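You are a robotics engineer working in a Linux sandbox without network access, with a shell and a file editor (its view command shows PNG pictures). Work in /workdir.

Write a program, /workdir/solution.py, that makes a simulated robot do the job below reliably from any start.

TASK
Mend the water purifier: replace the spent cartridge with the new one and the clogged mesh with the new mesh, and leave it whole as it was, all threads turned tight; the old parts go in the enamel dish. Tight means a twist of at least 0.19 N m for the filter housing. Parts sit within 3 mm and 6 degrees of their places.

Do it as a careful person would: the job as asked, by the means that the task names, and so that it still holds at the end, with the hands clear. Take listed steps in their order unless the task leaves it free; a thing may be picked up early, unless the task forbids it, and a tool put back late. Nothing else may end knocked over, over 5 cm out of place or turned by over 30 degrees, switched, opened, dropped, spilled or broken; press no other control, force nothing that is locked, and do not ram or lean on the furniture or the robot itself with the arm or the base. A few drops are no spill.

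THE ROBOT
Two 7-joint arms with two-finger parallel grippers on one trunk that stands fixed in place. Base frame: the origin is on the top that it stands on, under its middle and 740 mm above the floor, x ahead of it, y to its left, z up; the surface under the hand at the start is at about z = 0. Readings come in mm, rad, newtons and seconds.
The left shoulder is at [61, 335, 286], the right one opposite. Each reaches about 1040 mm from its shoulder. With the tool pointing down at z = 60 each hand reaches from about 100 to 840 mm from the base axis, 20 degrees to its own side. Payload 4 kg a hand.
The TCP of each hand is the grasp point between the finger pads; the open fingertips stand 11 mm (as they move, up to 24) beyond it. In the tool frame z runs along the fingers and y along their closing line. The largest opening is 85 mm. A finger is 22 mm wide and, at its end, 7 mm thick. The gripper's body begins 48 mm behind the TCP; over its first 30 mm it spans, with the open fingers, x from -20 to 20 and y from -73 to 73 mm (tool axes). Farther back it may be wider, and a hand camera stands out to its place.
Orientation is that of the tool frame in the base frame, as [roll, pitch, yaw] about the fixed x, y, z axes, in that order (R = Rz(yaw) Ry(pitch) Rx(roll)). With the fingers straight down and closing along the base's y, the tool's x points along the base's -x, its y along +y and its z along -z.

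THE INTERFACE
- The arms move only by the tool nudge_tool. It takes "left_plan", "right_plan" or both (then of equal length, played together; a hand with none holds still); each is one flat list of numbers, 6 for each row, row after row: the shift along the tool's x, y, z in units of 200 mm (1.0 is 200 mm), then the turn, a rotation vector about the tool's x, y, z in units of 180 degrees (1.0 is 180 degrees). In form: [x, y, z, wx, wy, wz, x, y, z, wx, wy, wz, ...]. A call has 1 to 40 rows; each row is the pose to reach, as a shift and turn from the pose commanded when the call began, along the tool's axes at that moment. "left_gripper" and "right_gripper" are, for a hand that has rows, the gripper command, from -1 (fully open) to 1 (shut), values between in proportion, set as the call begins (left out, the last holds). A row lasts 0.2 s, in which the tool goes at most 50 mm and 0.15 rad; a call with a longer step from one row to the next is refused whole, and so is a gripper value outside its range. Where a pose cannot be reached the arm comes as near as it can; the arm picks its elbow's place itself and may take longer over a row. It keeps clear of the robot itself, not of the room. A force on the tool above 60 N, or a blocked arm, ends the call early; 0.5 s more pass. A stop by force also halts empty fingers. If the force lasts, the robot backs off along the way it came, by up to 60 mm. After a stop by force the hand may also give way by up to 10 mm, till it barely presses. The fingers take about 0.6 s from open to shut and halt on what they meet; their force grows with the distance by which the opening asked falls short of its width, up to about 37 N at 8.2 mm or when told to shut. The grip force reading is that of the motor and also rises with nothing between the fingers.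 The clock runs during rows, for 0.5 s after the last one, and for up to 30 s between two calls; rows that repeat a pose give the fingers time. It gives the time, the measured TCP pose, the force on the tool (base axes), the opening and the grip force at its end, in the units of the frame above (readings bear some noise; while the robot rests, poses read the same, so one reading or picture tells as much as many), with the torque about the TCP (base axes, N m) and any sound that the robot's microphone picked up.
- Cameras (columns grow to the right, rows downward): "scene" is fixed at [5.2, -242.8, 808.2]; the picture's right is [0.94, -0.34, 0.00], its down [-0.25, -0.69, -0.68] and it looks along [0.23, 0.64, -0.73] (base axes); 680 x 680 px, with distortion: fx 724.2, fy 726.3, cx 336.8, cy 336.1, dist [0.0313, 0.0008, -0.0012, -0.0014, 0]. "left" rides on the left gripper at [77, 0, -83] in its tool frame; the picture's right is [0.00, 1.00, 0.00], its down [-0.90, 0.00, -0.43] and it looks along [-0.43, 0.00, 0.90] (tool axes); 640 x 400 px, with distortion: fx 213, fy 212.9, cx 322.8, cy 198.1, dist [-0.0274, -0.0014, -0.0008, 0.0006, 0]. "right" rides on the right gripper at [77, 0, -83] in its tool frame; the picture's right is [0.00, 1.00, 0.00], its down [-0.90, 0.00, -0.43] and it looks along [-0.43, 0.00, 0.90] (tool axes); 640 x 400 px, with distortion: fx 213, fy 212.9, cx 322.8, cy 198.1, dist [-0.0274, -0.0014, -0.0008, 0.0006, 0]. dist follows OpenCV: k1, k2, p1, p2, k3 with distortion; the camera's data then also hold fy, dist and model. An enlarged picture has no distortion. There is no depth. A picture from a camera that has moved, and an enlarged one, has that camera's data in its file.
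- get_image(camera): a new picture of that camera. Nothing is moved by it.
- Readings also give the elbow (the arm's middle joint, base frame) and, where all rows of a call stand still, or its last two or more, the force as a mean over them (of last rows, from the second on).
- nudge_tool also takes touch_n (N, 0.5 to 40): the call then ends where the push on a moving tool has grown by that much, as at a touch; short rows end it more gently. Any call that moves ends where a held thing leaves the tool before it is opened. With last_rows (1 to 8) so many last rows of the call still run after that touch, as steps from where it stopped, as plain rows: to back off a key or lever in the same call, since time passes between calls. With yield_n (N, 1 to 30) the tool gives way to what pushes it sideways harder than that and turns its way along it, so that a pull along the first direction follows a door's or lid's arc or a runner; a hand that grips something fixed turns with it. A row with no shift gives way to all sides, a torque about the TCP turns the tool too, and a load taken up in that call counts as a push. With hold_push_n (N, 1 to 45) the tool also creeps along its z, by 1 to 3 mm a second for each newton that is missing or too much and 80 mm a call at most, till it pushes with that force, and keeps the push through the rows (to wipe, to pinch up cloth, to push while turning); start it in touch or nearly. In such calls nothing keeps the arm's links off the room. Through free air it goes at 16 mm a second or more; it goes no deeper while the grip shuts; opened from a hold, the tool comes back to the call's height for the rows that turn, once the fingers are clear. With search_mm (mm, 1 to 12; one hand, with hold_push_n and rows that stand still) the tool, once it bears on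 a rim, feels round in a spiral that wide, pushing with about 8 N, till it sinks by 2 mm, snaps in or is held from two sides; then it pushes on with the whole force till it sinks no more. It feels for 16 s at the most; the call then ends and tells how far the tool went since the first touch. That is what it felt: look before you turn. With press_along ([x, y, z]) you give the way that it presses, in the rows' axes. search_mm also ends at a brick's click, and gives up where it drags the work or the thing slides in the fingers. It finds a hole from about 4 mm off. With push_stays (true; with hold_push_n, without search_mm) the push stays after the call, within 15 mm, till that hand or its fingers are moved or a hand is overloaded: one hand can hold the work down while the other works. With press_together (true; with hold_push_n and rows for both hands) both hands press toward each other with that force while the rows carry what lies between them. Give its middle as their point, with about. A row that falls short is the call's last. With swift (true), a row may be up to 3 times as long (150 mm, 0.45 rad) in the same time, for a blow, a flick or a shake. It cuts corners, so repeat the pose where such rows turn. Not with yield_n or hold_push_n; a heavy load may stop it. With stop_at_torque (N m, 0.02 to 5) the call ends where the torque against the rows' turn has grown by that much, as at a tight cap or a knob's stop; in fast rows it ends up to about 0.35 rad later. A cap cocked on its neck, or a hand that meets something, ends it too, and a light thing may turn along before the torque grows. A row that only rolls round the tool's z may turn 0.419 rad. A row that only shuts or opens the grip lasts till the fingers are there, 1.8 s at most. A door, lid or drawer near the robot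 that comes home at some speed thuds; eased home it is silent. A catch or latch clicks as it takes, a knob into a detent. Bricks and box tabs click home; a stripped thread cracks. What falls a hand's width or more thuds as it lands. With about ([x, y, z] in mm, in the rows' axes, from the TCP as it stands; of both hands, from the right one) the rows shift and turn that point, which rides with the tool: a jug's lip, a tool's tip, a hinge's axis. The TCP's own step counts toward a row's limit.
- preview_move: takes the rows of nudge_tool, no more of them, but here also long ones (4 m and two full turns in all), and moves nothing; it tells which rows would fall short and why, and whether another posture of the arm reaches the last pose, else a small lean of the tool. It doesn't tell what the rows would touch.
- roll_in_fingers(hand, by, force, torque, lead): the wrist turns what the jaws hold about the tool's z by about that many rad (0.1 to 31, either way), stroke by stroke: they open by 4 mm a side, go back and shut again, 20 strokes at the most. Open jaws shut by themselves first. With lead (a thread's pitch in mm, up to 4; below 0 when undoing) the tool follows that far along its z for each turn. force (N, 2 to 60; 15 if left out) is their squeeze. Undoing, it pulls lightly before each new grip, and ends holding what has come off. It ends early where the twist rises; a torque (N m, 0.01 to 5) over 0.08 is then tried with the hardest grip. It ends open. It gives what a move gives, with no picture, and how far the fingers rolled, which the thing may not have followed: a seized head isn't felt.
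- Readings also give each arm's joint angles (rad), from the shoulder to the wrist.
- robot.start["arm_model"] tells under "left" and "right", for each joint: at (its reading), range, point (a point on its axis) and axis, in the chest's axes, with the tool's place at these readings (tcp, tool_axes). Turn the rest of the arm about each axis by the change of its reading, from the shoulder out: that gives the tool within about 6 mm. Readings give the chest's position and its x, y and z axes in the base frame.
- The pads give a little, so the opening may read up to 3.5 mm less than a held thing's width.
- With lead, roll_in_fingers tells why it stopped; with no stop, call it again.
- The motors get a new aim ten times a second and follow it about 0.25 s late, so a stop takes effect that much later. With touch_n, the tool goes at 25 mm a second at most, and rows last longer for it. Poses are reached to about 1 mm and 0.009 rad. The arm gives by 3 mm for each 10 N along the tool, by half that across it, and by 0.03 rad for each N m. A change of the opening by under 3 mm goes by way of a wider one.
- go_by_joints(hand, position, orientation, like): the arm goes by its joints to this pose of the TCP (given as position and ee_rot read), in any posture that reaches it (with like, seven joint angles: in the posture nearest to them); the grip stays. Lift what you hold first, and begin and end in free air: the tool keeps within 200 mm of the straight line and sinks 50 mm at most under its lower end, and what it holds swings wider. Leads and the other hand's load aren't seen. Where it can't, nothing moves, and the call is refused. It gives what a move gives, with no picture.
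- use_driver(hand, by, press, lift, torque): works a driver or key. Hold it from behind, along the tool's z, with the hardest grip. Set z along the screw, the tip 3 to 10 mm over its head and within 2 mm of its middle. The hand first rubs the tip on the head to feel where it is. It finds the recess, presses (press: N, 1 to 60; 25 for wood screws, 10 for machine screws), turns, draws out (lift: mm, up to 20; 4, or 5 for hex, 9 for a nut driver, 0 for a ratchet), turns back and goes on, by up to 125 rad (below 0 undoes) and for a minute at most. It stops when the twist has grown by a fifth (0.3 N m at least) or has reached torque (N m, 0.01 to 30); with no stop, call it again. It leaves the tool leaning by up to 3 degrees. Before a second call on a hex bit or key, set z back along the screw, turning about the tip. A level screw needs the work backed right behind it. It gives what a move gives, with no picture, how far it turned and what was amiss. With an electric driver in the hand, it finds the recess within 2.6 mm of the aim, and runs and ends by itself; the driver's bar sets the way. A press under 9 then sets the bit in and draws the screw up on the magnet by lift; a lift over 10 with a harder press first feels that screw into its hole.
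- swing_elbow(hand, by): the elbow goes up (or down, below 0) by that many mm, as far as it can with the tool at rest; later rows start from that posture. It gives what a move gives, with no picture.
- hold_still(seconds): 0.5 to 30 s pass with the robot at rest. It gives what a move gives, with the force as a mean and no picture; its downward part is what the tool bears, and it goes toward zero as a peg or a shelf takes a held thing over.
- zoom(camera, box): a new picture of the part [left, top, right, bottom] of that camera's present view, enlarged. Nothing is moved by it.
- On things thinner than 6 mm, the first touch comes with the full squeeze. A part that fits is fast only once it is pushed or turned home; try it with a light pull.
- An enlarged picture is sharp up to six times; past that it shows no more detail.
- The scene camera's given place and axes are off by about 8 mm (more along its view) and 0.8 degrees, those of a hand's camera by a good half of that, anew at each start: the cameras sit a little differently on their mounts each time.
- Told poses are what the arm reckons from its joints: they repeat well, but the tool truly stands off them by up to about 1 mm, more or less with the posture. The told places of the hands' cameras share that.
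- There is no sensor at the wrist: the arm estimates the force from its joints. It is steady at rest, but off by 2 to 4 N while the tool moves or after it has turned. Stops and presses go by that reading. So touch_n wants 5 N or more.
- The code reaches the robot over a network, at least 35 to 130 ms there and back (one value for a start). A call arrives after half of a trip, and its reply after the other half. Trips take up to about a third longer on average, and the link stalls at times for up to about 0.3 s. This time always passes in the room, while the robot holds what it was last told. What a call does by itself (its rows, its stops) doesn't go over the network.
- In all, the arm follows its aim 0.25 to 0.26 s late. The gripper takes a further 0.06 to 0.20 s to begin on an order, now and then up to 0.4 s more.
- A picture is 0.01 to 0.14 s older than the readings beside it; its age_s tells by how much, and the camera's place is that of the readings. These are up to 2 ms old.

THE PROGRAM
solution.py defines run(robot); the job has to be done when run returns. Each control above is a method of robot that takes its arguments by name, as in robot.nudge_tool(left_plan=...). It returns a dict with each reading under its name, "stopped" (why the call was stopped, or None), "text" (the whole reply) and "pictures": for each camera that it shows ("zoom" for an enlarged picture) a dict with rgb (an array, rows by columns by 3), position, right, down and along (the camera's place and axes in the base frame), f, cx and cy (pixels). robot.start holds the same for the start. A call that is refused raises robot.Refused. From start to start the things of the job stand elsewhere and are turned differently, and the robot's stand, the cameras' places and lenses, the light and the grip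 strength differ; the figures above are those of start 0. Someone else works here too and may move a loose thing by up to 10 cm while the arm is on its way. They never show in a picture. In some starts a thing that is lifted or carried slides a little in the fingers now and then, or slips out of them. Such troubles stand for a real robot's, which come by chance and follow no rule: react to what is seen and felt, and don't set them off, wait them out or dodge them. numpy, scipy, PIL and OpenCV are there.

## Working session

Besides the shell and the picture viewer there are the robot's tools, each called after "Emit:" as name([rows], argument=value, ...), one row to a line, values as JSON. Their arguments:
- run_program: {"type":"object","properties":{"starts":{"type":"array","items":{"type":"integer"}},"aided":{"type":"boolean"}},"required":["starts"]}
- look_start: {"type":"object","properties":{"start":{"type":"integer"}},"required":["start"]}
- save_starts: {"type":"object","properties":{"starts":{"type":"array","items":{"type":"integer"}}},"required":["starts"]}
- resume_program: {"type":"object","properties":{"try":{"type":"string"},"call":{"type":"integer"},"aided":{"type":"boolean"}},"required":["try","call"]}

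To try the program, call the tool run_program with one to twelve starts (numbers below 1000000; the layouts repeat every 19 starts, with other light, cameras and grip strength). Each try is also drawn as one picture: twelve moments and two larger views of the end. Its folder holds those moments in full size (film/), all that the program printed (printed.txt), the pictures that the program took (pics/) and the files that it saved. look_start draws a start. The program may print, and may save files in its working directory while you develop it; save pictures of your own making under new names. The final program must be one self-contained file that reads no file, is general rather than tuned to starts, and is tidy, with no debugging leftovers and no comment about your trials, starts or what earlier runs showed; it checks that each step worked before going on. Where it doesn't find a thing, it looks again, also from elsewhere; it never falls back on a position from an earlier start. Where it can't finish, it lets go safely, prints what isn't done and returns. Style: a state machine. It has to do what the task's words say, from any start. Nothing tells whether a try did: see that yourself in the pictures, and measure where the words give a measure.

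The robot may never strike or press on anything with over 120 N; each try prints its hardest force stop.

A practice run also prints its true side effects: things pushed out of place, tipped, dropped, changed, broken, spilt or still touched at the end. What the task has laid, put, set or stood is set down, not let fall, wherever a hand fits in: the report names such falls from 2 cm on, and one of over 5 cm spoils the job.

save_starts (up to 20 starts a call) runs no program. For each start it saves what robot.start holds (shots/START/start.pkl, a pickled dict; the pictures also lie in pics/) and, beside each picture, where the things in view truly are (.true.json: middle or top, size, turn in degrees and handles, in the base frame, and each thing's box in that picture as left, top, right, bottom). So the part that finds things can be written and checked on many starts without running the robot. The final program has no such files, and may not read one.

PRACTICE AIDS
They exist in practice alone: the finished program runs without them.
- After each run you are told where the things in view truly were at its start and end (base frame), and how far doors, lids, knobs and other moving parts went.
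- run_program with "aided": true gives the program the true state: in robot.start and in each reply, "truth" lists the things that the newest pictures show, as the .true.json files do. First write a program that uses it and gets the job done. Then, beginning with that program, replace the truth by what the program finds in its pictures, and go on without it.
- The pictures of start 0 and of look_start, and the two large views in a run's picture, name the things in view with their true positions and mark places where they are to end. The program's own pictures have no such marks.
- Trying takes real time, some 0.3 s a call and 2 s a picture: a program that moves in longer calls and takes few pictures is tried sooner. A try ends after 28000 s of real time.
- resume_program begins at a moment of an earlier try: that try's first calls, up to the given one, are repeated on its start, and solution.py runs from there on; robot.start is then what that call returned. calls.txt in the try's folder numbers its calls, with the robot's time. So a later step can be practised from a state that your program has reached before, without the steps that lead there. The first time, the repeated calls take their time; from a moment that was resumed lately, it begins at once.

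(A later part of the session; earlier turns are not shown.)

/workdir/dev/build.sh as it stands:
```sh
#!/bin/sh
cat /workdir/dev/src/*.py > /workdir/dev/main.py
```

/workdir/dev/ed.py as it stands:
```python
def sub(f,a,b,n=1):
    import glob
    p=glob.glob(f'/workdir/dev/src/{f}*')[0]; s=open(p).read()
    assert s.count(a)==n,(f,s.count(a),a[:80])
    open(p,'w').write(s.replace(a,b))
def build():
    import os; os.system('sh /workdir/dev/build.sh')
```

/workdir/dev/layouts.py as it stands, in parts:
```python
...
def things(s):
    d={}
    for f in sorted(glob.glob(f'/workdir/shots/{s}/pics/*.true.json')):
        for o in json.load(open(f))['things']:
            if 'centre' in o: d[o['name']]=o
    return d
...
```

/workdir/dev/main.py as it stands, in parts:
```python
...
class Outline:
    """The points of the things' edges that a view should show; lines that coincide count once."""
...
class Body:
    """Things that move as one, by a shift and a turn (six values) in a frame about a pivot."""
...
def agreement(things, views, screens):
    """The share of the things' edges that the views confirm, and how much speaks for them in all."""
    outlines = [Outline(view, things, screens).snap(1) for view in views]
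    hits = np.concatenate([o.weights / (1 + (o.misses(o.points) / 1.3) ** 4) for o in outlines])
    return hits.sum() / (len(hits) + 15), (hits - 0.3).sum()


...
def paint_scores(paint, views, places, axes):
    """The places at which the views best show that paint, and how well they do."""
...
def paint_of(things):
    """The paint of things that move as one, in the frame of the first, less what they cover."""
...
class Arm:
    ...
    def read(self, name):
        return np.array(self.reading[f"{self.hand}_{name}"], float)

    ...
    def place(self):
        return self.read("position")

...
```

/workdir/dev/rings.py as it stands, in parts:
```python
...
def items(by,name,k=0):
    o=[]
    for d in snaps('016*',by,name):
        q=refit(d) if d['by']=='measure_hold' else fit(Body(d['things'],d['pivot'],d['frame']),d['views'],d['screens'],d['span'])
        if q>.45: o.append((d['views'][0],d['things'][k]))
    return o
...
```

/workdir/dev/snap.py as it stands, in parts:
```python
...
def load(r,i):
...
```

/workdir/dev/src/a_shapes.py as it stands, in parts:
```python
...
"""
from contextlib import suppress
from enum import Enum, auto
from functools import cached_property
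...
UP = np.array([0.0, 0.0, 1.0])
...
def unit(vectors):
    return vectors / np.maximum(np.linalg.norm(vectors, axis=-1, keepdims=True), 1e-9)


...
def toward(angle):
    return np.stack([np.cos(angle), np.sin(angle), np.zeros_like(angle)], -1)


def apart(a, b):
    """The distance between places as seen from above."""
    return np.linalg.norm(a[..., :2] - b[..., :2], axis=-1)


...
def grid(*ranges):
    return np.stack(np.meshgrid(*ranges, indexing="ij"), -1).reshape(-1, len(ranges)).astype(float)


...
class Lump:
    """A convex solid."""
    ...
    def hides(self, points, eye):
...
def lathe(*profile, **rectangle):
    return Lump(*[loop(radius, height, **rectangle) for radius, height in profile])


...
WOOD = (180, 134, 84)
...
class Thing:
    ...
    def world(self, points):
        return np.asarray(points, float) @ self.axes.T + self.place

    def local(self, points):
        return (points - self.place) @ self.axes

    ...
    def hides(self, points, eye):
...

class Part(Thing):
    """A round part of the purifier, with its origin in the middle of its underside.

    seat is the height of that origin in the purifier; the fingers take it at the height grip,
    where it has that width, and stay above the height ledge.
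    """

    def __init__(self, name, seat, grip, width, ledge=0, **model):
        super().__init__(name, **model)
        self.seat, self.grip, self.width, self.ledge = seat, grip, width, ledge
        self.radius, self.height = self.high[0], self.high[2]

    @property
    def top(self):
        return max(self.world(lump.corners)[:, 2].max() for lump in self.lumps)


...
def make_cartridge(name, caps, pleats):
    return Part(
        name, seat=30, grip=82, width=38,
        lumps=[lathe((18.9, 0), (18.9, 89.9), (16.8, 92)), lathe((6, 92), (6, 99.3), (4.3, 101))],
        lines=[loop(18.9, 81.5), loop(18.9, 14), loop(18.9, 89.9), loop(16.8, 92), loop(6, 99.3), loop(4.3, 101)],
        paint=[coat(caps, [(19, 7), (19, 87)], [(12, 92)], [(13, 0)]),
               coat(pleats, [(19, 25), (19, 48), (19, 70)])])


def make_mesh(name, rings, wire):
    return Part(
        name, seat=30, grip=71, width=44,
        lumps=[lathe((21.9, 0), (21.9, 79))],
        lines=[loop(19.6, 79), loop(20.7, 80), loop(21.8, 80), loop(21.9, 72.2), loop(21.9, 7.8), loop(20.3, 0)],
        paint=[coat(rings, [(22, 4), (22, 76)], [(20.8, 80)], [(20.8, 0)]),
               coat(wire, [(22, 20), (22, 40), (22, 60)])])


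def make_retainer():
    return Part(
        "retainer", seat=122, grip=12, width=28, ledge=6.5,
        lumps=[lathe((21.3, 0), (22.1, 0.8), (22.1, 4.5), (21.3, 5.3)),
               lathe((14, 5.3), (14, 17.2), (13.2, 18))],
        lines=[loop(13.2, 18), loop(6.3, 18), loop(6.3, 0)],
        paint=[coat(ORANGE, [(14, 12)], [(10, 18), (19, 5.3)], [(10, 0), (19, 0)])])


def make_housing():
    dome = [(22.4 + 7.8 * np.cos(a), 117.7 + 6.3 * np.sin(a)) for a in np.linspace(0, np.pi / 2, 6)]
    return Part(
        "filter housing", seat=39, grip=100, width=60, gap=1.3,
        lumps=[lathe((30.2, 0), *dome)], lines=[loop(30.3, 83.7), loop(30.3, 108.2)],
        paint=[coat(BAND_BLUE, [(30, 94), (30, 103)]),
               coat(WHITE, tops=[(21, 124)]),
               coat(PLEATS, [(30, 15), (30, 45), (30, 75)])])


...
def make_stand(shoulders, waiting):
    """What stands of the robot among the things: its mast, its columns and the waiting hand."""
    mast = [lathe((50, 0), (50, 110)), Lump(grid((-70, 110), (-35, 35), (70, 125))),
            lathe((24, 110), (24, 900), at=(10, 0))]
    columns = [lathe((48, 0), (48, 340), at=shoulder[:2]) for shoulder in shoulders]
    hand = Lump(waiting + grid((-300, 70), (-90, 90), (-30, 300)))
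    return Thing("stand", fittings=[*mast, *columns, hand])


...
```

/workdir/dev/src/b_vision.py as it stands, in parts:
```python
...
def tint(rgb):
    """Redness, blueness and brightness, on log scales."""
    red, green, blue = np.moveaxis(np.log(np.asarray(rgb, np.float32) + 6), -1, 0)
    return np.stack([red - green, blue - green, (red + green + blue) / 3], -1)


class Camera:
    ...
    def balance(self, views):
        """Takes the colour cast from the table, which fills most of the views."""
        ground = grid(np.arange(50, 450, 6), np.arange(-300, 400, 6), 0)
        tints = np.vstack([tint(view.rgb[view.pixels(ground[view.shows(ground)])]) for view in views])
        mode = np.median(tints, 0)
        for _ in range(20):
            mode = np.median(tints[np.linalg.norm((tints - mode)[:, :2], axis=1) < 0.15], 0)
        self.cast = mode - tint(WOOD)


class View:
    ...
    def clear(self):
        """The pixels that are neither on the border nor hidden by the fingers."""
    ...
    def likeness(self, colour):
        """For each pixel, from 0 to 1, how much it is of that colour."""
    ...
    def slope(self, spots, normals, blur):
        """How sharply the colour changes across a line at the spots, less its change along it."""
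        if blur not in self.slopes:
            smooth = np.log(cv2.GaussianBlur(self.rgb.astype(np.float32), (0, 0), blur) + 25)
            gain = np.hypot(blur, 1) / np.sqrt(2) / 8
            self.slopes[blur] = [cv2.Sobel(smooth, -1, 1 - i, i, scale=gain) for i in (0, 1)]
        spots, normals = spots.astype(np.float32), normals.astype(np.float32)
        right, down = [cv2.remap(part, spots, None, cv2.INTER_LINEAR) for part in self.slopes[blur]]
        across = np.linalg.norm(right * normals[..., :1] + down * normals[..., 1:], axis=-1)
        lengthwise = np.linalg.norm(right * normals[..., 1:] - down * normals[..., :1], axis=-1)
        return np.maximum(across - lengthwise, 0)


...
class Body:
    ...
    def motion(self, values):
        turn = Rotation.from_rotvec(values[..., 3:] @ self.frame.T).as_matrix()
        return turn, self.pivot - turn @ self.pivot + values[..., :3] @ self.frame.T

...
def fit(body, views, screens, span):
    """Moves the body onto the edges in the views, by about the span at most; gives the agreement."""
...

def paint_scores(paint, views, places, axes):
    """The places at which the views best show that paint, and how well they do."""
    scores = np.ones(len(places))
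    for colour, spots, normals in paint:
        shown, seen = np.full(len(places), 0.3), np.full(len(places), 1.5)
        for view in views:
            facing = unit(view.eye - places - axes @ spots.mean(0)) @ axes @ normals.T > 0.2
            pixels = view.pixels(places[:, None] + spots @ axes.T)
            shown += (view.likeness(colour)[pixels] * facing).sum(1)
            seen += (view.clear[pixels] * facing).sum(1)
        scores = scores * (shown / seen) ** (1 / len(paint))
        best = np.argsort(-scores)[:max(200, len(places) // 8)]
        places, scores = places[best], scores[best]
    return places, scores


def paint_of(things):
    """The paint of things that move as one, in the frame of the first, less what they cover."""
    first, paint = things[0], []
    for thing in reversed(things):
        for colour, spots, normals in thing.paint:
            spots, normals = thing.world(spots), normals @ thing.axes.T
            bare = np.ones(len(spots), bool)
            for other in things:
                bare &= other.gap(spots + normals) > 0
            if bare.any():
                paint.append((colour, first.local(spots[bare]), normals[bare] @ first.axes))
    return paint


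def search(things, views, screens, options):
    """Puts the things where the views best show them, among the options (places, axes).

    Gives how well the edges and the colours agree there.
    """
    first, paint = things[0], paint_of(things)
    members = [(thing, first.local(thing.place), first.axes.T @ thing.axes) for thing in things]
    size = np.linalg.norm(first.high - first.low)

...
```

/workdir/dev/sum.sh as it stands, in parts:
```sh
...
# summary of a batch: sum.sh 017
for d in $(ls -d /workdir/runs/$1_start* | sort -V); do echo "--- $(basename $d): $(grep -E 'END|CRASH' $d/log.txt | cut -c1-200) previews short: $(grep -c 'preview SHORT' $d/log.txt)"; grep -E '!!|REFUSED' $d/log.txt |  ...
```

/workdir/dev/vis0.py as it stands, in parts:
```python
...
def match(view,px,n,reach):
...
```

View /workdir/view/a.png

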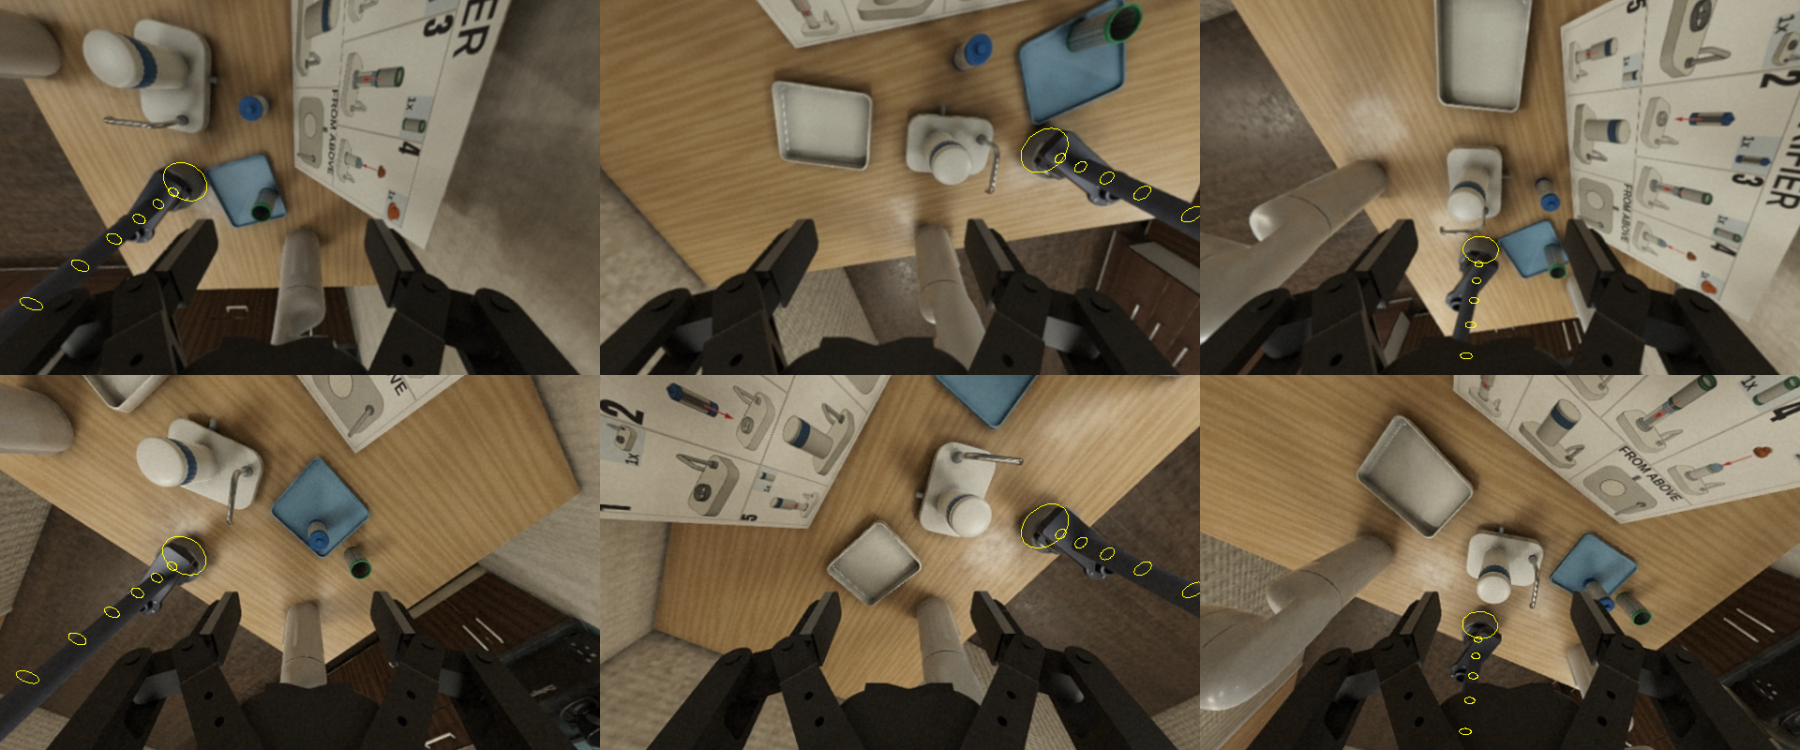

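```bash
cd /workdir/dev; cat > /tmp/m.py <<'E'
from snap import *
import re,collections
rng=np.random.default_rng(0); out=collections.defaultdict(list)
for r in sorted(glob.glob('/workdir/runs/017_*')):
    for l in open(r+'/log.txt'):
        m=re.match(r'\s*(\d+) s(\d+) refresh ',l)
        if not m or int(m[1])>640 or rng.random()>.3: continue
        d=load(r,int(m[2])); g=d['things']; b=Body(g,g[0].middle); sc=[s for s in d['screens'] if s not in g]
        ps=lambda:paint_scores(paint_of(g),d['views'],g[0].place[None],g[0].axes)[1][0]
        q=fit(b,d['views'],sc,d['span']); c=ps()
        sh=toward(rng.uniform(0,6.3))*rng.uniform(15,100); b.put(np.r_[sh,0,0,0]); p0=b.homes[0][0]
        if Outline(d['views'][0],g,sc).share<.5: q2=c2=np.nan
        else:
            q2=fit(Body(g,g[0].middle),d['views'],sc,d['span']); c2=ps()
            if apart(g[0].place,p0)<8: q2=c2=np.nan
        out[g[0].name].append([q,c,q2,c2])
for k,a in out.items():
    a=np.array(a); print(f'{k:16}',len(a),'true q',np.percentile(a[:,0],[0,5,50]),'c',np.percentile(a[:,1],[0,5,50]),'| moved q',np.nanpercentile(a[:,2],[50,95,100]),'c',np.nanpercentile(a[:,3],[50,95,100]))
E
time python - < /tmp/m.py
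```

```text
enamel dish      21 true q [0.64 0.77 0.88] c [0.38 0.57 0.69] | moved q [0.23 0.44 0.54] c [0.51 0.65 0.67]
filter housing   21 true q [0.57 0.65 0.81] c [0.34 0.37 0.63] | moved q [0.15 0.26 0.31] c [0.19 0.39 0.42]
purifier         29 true q [0.6  0.62 0.68] c [0.29 0.29 0.46] | moved q [0.16 0.37 0.42] c [0.23 0.42 0.61]
retainer         24 true q [0.   0.   0.68] c [0.2  0.2  0.27] | moved q [0.14 0.24 0.26] c [0.23 0.47 0.57]
blue tray        21 true q [0.48 0.58 0.75] c [0.61 0.64 0.82] | moved q [0.18 0.32 0.42] c [0.48 0.61 0.66]
clogged mesh     14 true q [0.53 0.53 0.61] c [0.19 0.19 0.42] | moved q [0.15 0.26 0.27] c [0.18 0.26 0.28]
new cartridge    5 true q [0.65 0.65 0.66] c [0.49 0.53 0.75] | moved q [0.09 0.12 0.12] c [0.08 0.16 0.17]
new mesh         14 true q [0.46 0.48 0.64] c [0.29 0.3  0.48] | moved q [0.17 0.28 0.29] c [0.1  0.23 0.24]
spent cartridge  5 true q [0.7  0.71 0.74] c [0.3  0.3  0.33] | moved q [0.23 0.25 0.25] c [0.12 0.14 0.15]
leaflet          1 true q [0.8 0.8 0.8] c [0.84 0.84 0.84] | moved q [nan nan nan] c [nan nan nan]
numpy/lib/_nanfunctions_impl.py:1406: RuntimeWarning: All-NaN slice encountered
  return _nanquantile_unchecked(

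real	0m32.600s
user	0m40.997s
sys	0m0.689s
```

```bash
cd /workdir/dev; cp -r src src_017; cat > /tmp/e.py <<'E'
from ed import *
# ---- shapes
sub('a_','from contextlib import suppress\n','from collections import namedtuple\nfrom contextlib import suppress\n')
sub('a_','''class Part(Thing):
    """A round part of the purifier, with its origin in the middle of its underside.

    seat is the height of that origin in the purifier; the fingers take it at the height grip,
    where it has that width, and stay above the height ledge.
    """

    def __init__(self, name, seat, grip, width, ledge=0, **model):
        super().__init__(name, **model)
        self.seat, self.grip, self.width, self.ledge = seat, grip, width, ledge
        self.radius, self.height = self.high[0], self.high[2]

    @property
    def top(self):
        return max(self.world(lump.corners)[:, 2].max() for lump in self.lumps)
''','''# The fingers take a part at this height, where it has this width, and stay above the ledge.
Handle = namedtuple("Handle", "height width ledge", defaults=[-np.inf])


class Part(Thing):
    """A round part of the purifier, with its origin in the middle of its underside.

    seat is the height of that origin in the purifier, and rests are the tilts at which the part
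    stays on a level surface. It is fitted by its first handle; the others serve if it has fallen.
    """

    def __init__(self, name, seat, handles, rests=(0, np.pi / 2), reversible=False, **model):
        super().__init__(name, **model)
        self.seat, self.handles, self.rests, self.reversible = seat, handles, rests, reversible
        self.handle, self.radius, self.height = handles[0], self.high[0], self.high[2]
        self.corners = np.vstack([lump.corners for lump in self.lumps])

    @property
    def top(self):
        return self.world(self.corners)[:, 2].max()

    @property
    def bottom(self):
        return self.world(self.corners)[:, 2].min()

    def sole(self, axes):
        """The way from the origin to the ground under the middle, when the part rests with those axes."""
        return np.r_[axes[:2, 2] * self.height / 2, (self.corners @ axes[2]).min()]
''')
sub('a_','name, seat=30, grip=82, width=38,','name, seat=30, handles=[Handle(height, 38) for height in (82, 46, 12)],')
sub('a_','name, seat=30, grip=71, width=44,','name, seat=30, handles=[Handle(height, 44) for height in (71, 40, 9)], reversible=True,')
sub('a_','"retainer", seat=122, grip=12, width=28, ledge=6.5,','"retainer", seat=122, handles=[Handle(12, 28, ledge=6.5), Handle(2.7, 44)], rests=(0, 2.13, np.pi),')
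sub('a_','"filter housing", seat=39, grip=100, width=60, gap=1.3,\n        lumps=','"filter housing", seat=39, handles=[Handle(height, 60) for height in (100, 62, 25)],\n        rests=(0, np.pi / 2, np.pi), gap=1.3,\n        lumps=')
sub('a_','''    mast = [lathe((50, 0), (50, 110)), Lump(grid((-70, 110), (-35, 35), (70, 125))),
            lathe((24, 110), (24, 900), at=(10, 0))]''','''    mast = [lathe((50, 0), (50, 35)), Lump(grid((-70, 25), (-42, 42), (35, 160))),
            lathe((24, 160), (24, 900), at=(-8, 0))]''')
# ---- vision
sub('b_','''        """Takes the colour cast from the table, which fills most of the views."""''','''        """Takes the colour cast from the wood of the table."""''')
sub('b_','''        mode = np.median(tints, 0)
        for _ in range(20):
            mode = np.median(tints[np.linalg.norm((tints - mode)[:, :2], axis=1) < 0.15], 0)''','''        mode = tint(WOOD)
        for _ in range(20):
            distances = np.linalg.norm((tints - mode)[:, :2], axis=1)
            mode = np.median(tints[distances <= max(0.15, np.percentile(distances, 10))], 0)''')
sub('b_','''        if blur not in self.slopes:
            smooth = np.log(cv2.GaussianBlur(self.rgb.astype(np.float32), (0, 0), blur) + 25)
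            gain = np.hypot(blur, 1) / np.sqrt(2) / 8
            self.slopes[blur] = [cv2.Sobel(smooth, -1, 1 - i, i, scale=gain) for i in (0, 1)]
        spots, normals = spots.astype(np.float32), normals.astype(np.float32)''','''        stride = (blur + 1) // 2
        if blur not in self.slopes:
            smooth = np.log(cv2.GaussianBlur(self.rgb.astype(np.float32), (0, 0), blur) + 25)
            gain = np.hypot(blur, 1) / np.sqrt(2) / 8
            self.slopes[blur] = [cv2.Sobel(smooth, -1, 1 - i, i, scale=gain)[::stride, ::stride].copy() for i in (0, 1)]
        spots, normals = spots.astype(np.float32) / stride, normals.astype(np.float32)''')
s=open('src/b_vision.py').read(); i=s.index('def paint_scores'); j=s.index('def paint_of'); k=s.index('def search')
s=s[:i]+'''def colour_share(colour, spots, normals, views, places, axes, screens=()):
    """For each place, how much of what the views show of the spots has that colour."""
    shown, seen = np.full(len(places), 0.2), np.full(len(places), 1.2)
    points = places[:, None] + spots @ axes.T
    for view in views:
        facing = unit(view.eye - places - axes @ spots.mean(0)) @ axes @ normals.T
        pixels = view.pixels(points)
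        weights = np.clip(2 * facing - 0.3, 0, 1) * view.clear[pixels]
        for screen in screens:
            weights *= ~screen.hides(points.reshape(-1, 3), view.eye).reshape(weights.shape)
        shown += (view.likeness(colour)[pixels] * weights).sum(1)
        seen += weights.sum(1)
    return shown / seen


def paint_scores(paint, views, places, axes, screens=()):
    """The places at which the views best show that paint, and how well they do."""
    scores = np.ones(len(places))
    for layer in paint:
        batches = np.array_split(places, 1 + len(places) // 1000)
        shares = np.concatenate([colour_share(*layer, views, batch, axes, screens) for batch in batches])
        scores = scores * shares ** (1 / len(paint))
        best = np.argsort(-scores)[:max(200, len(places) // 8)]
        places, scores = places[best], scores[best]
    return places, scores


'''+s[j:k]+'''def search(things, views, screens, options, leaning=False):
    """Puts the things where the views best show them, among the options (places, axes).

    Gives how well the edges and the colours agree there.
    """
    first, paint = things[0], paint_of(things)
    screens = [screen for screen in screens if screen not in things]
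    offsets = [first.local(thing.place) for thing in things]
    size = np.linalg.norm(first.high - first.low)
    marks = np.array([first.low, first.high]) * (UP if isinstance(first, Part) else 1)

    def put(place, axes):
        for thing, offset in zip(things, offsets):
            thing.place, thing.axes = place + axes @ offset, axes

    def rate(edges):
        return edges, paint_scores(paint, views, first.place[None], first.axes, screens)[1][0], first.place, first.axes

    ranked = []
    for places, axes in options:
        places, scores = paint_scores(paint, views, places, axes)
        ranked += [(score, place, axes) for place, score in zip(places[:200].copy(), scores)]
    ranked.sort(key=lambda entry: -entry[0])
    tried, results = [], [(0, 0, first.place, first.axes)]
    for score, place, axes in ranked:
        if len(tried) == 10 or score < 0.5 * ranked[0][0] or score < max(edges * colours for edges, colours, *_ in results):
            break
        ends = place + marks @ axes.T
        if all(np.linalg.norm(ends - other, axis=1).max() > size / 6 for other in tried):
            tried.append(ends)
            put(place, axes)
            turn = 0 if apart(*ends) < 1 else 0.14
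            results.append(rate(fit(Body(things, first.middle), views, screens, (8 + size / 50,) * 2 + (0, 0, 0, turn))))
            if leaning and results[-1][0] < 0.6:
                put(place, axes)
                results.append(rate(fit(Body(things, first.middle, axes), views, screens, (9, 9, 9, 0.2, 0.2, 0)) - 0.08))
    edges, colours, place, axes = max(results, key=lambda result: result[0] ** 2 * result[1])
    put(place, axes)
    return edges, colours


'''
open('src/b_vision.py','w').write(s)
sub('b_','''        turn = Rotation.from_rotvec(values[..., 3:] @ self.frame.T).as_matrix()''','''        turn = Rotation.from_rotvec(values[..., 3:] @ self.frame.T).as_matrix()''')
E
python - < /tmp/e.py; tail -c 200 src/a_shapes.py | cat -A | tail -4; tail -c 60 src_017/b_vision.py | cat -A
```

```text
    hulls[finger, :, 1] = side * np.maximum(side * hulls[finger, :, 1], opening / 2 - 0.5)$
    return hulls$
$
$
result[1])$
    put(place, axes)$
    return edges, colours$
$
$
```

```bash
cd /workdir/dev; cat > /tmp/m.py <<'E'
import glob,re,numpy as np
for r in sorted(glob.glob('/workdir/runs/01[67]_*')):
    L=open(r+'/log.txt').read()
    if '== TIGHTEN' not in L: continue
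    L=L[L.index('== TIGHTEN'):L.index('== INSPECT')].splitlines()
    rows=[(m[1],float(m[2]),float(m[3]),float(m[4])) for m in (re.search(r'nudge (\S+) \S+ h(\S+) l\S+ F\[[^,]+,[^,]+,([^\]]+)\] Tz(\S+)',l) for l in L) if m]
    i=max(k for k,x in enumerate(rows) if 'gripper:1' in x[0]); h0,T0=rows[i+1][1],rows[i+1][3]; o=[]
    for k,x in enumerate(rows[i+2:]):
        if x[0]!='{plan:5}': break
        lag=(x[1]-(h0-.1*(k+1))+np.pi)%(2*np.pi)-np.pi; o.append(f'{lag/.03:.2f}/{x[3]-T0:.2f}')
    print(r[14:],'Fz',rows[i+1][2],' '.join(o))
from snap import *
import collections; out=collections.defaultdict(list)
for r in sorted(glob.glob('/workdir/runs/017_*')):
    for l in open(r+'/log.txt'):
        m=re.match(r'\s*(\d+) s(\d+) measure_purifier ',l)
        if not m: continue
        d=load(r,int(m[2])); g=d['things']; q=fit(Body(g),d['views'],d['screens'],d['span']); sc=[s for s in d['screens'] if s is not g[-1]]
        out[g[-1].name].append([q,agreement(g[-1:],d['views'],sc)[0],Outline(d['views'][0],g[-1:],sc).share])
for k,a in out.items(): a=np.array(a); print(f'{k:16}',len(a),a.min(0),np.median(a,0))
E
time python - < /tmp/m.py
```

```text
016_start0 Fz 5.0 -0.03/0.06 0.19/0.05 -0.04/0.17 0.09/0.09 0.16/0.11 0.16/0.08 0.19/0.23 0.29/0.34 0.29/0.32 0.46/0.39 0.89/0.72
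016_start1 Fz 12.6 0.06/0.01 0.03/0.00 0.03/0.01 0.06/0.06 -0.11/0.11 -0.04/0.14 0.06/0.30 0.16/0.37 0.19/0.49 0.16/0.37 0.59/0.70
016_start3 Fz 6.1 -0.04/0.04 0.09/0.10 -0.01/-0.03 0.03/-0.01 -0.01/-0.17 0.06/-0.04 0.06/0.02 0.19/0.11 0.23/0.04 0.33/0.05 0.76/0.43
016_start8 Fz 9.9 0.29/0.02 0.26/0.07 0.09/-0.05 0.13/0.26 0.03/0.00 0.23/0.12 0.23/0.24 0.49/0.20 0.49/0.23 0.56/0.26 0.89/0.75
017_start11 Fz 8.5 0.13/0.07 0.17/0.20 0.17/0.20 0.20/0.13 0.27/0.19 0.30/0.25 0.20/0.37 0.33/0.55 0.50/0.56 0.57/0.53
017_start12 Fz 7.7 0.17/0.11 0.03/0.16 0.00/0.07 0.10/0.12 0.07/0.14 0.07/0.27 0.20/0.29 0.40/0.40 0.47/0.44
017_start14 Fz 8.3 0.20/-0.08 0.17/0.00 0.13/0.05 0.07/0.03 0.10/-0.10 0.13/-0.10 0.30/0.10 0.43/0.26 0.40/0.21 0.37/0.27 0.73/0.81
017_start18 Fz 8.3 -0.04/0.20 0.13/0.02 0.03/0.06 0.03/0.12 0.03/-0.02 0.03/0.15 0.16/0.27 0.33/0.43 0.23/0.39 0.23/0.49 0.36/0.41 0.56/0.66
017_start2 Fz 9.5 0.19/-0.07 0.19/0.05 0.16/0.02 0.16/0.04 -0.01/-0.09 0.19/0.06 0.16/0.05 0.26/0.13 0.33/0.11 0.39/0.42 0.23/0.39 0.53/0.44 0.63/0.32
017_start5 Fz 6.9 -0.07/-0.12 -0.04/-0.09 -0.04/0.02 0.06/0.01 0.13/-0.08 0.19/0.00 0.26/-0.06 0.43/0.31 0.36/0.18 0.49/0.31
017_start6 Fz 8.8 0.13/0.17 0.19/0.29 0.13/0.12 0.09/0.11 0.19/0.20 0.23/0.38 0.43/0.46 0.43/0.48 0.43/0.42 0.39/0.51 0.36/0.41 0.86/0.73
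filter housing   16 [0.79 0.77 1.  ] [0.83 0.81 1.  ]
retainer         16 [0.62 0.63 1.  ] [0.7 0.8 1. ]
clogged mesh     9 [0.63 0.63 0.56] [0.7  0.68 0.59]
spent cartridge  9 [0.62 0.62 0.9 ] [0.66 0.69 0.91]
neck             9 [0.56 0.54 0.76] [0.61 0.58 1.  ]
new cartridge    9 [0.65 0.66 0.74] [0.66 0.72 0.9 ]
new mesh         8 [0.63 0.53 0.76] [0.64 0.63 0.79]
real	0m18.709s
user	0m30.461s
sys	0m0.991s
```

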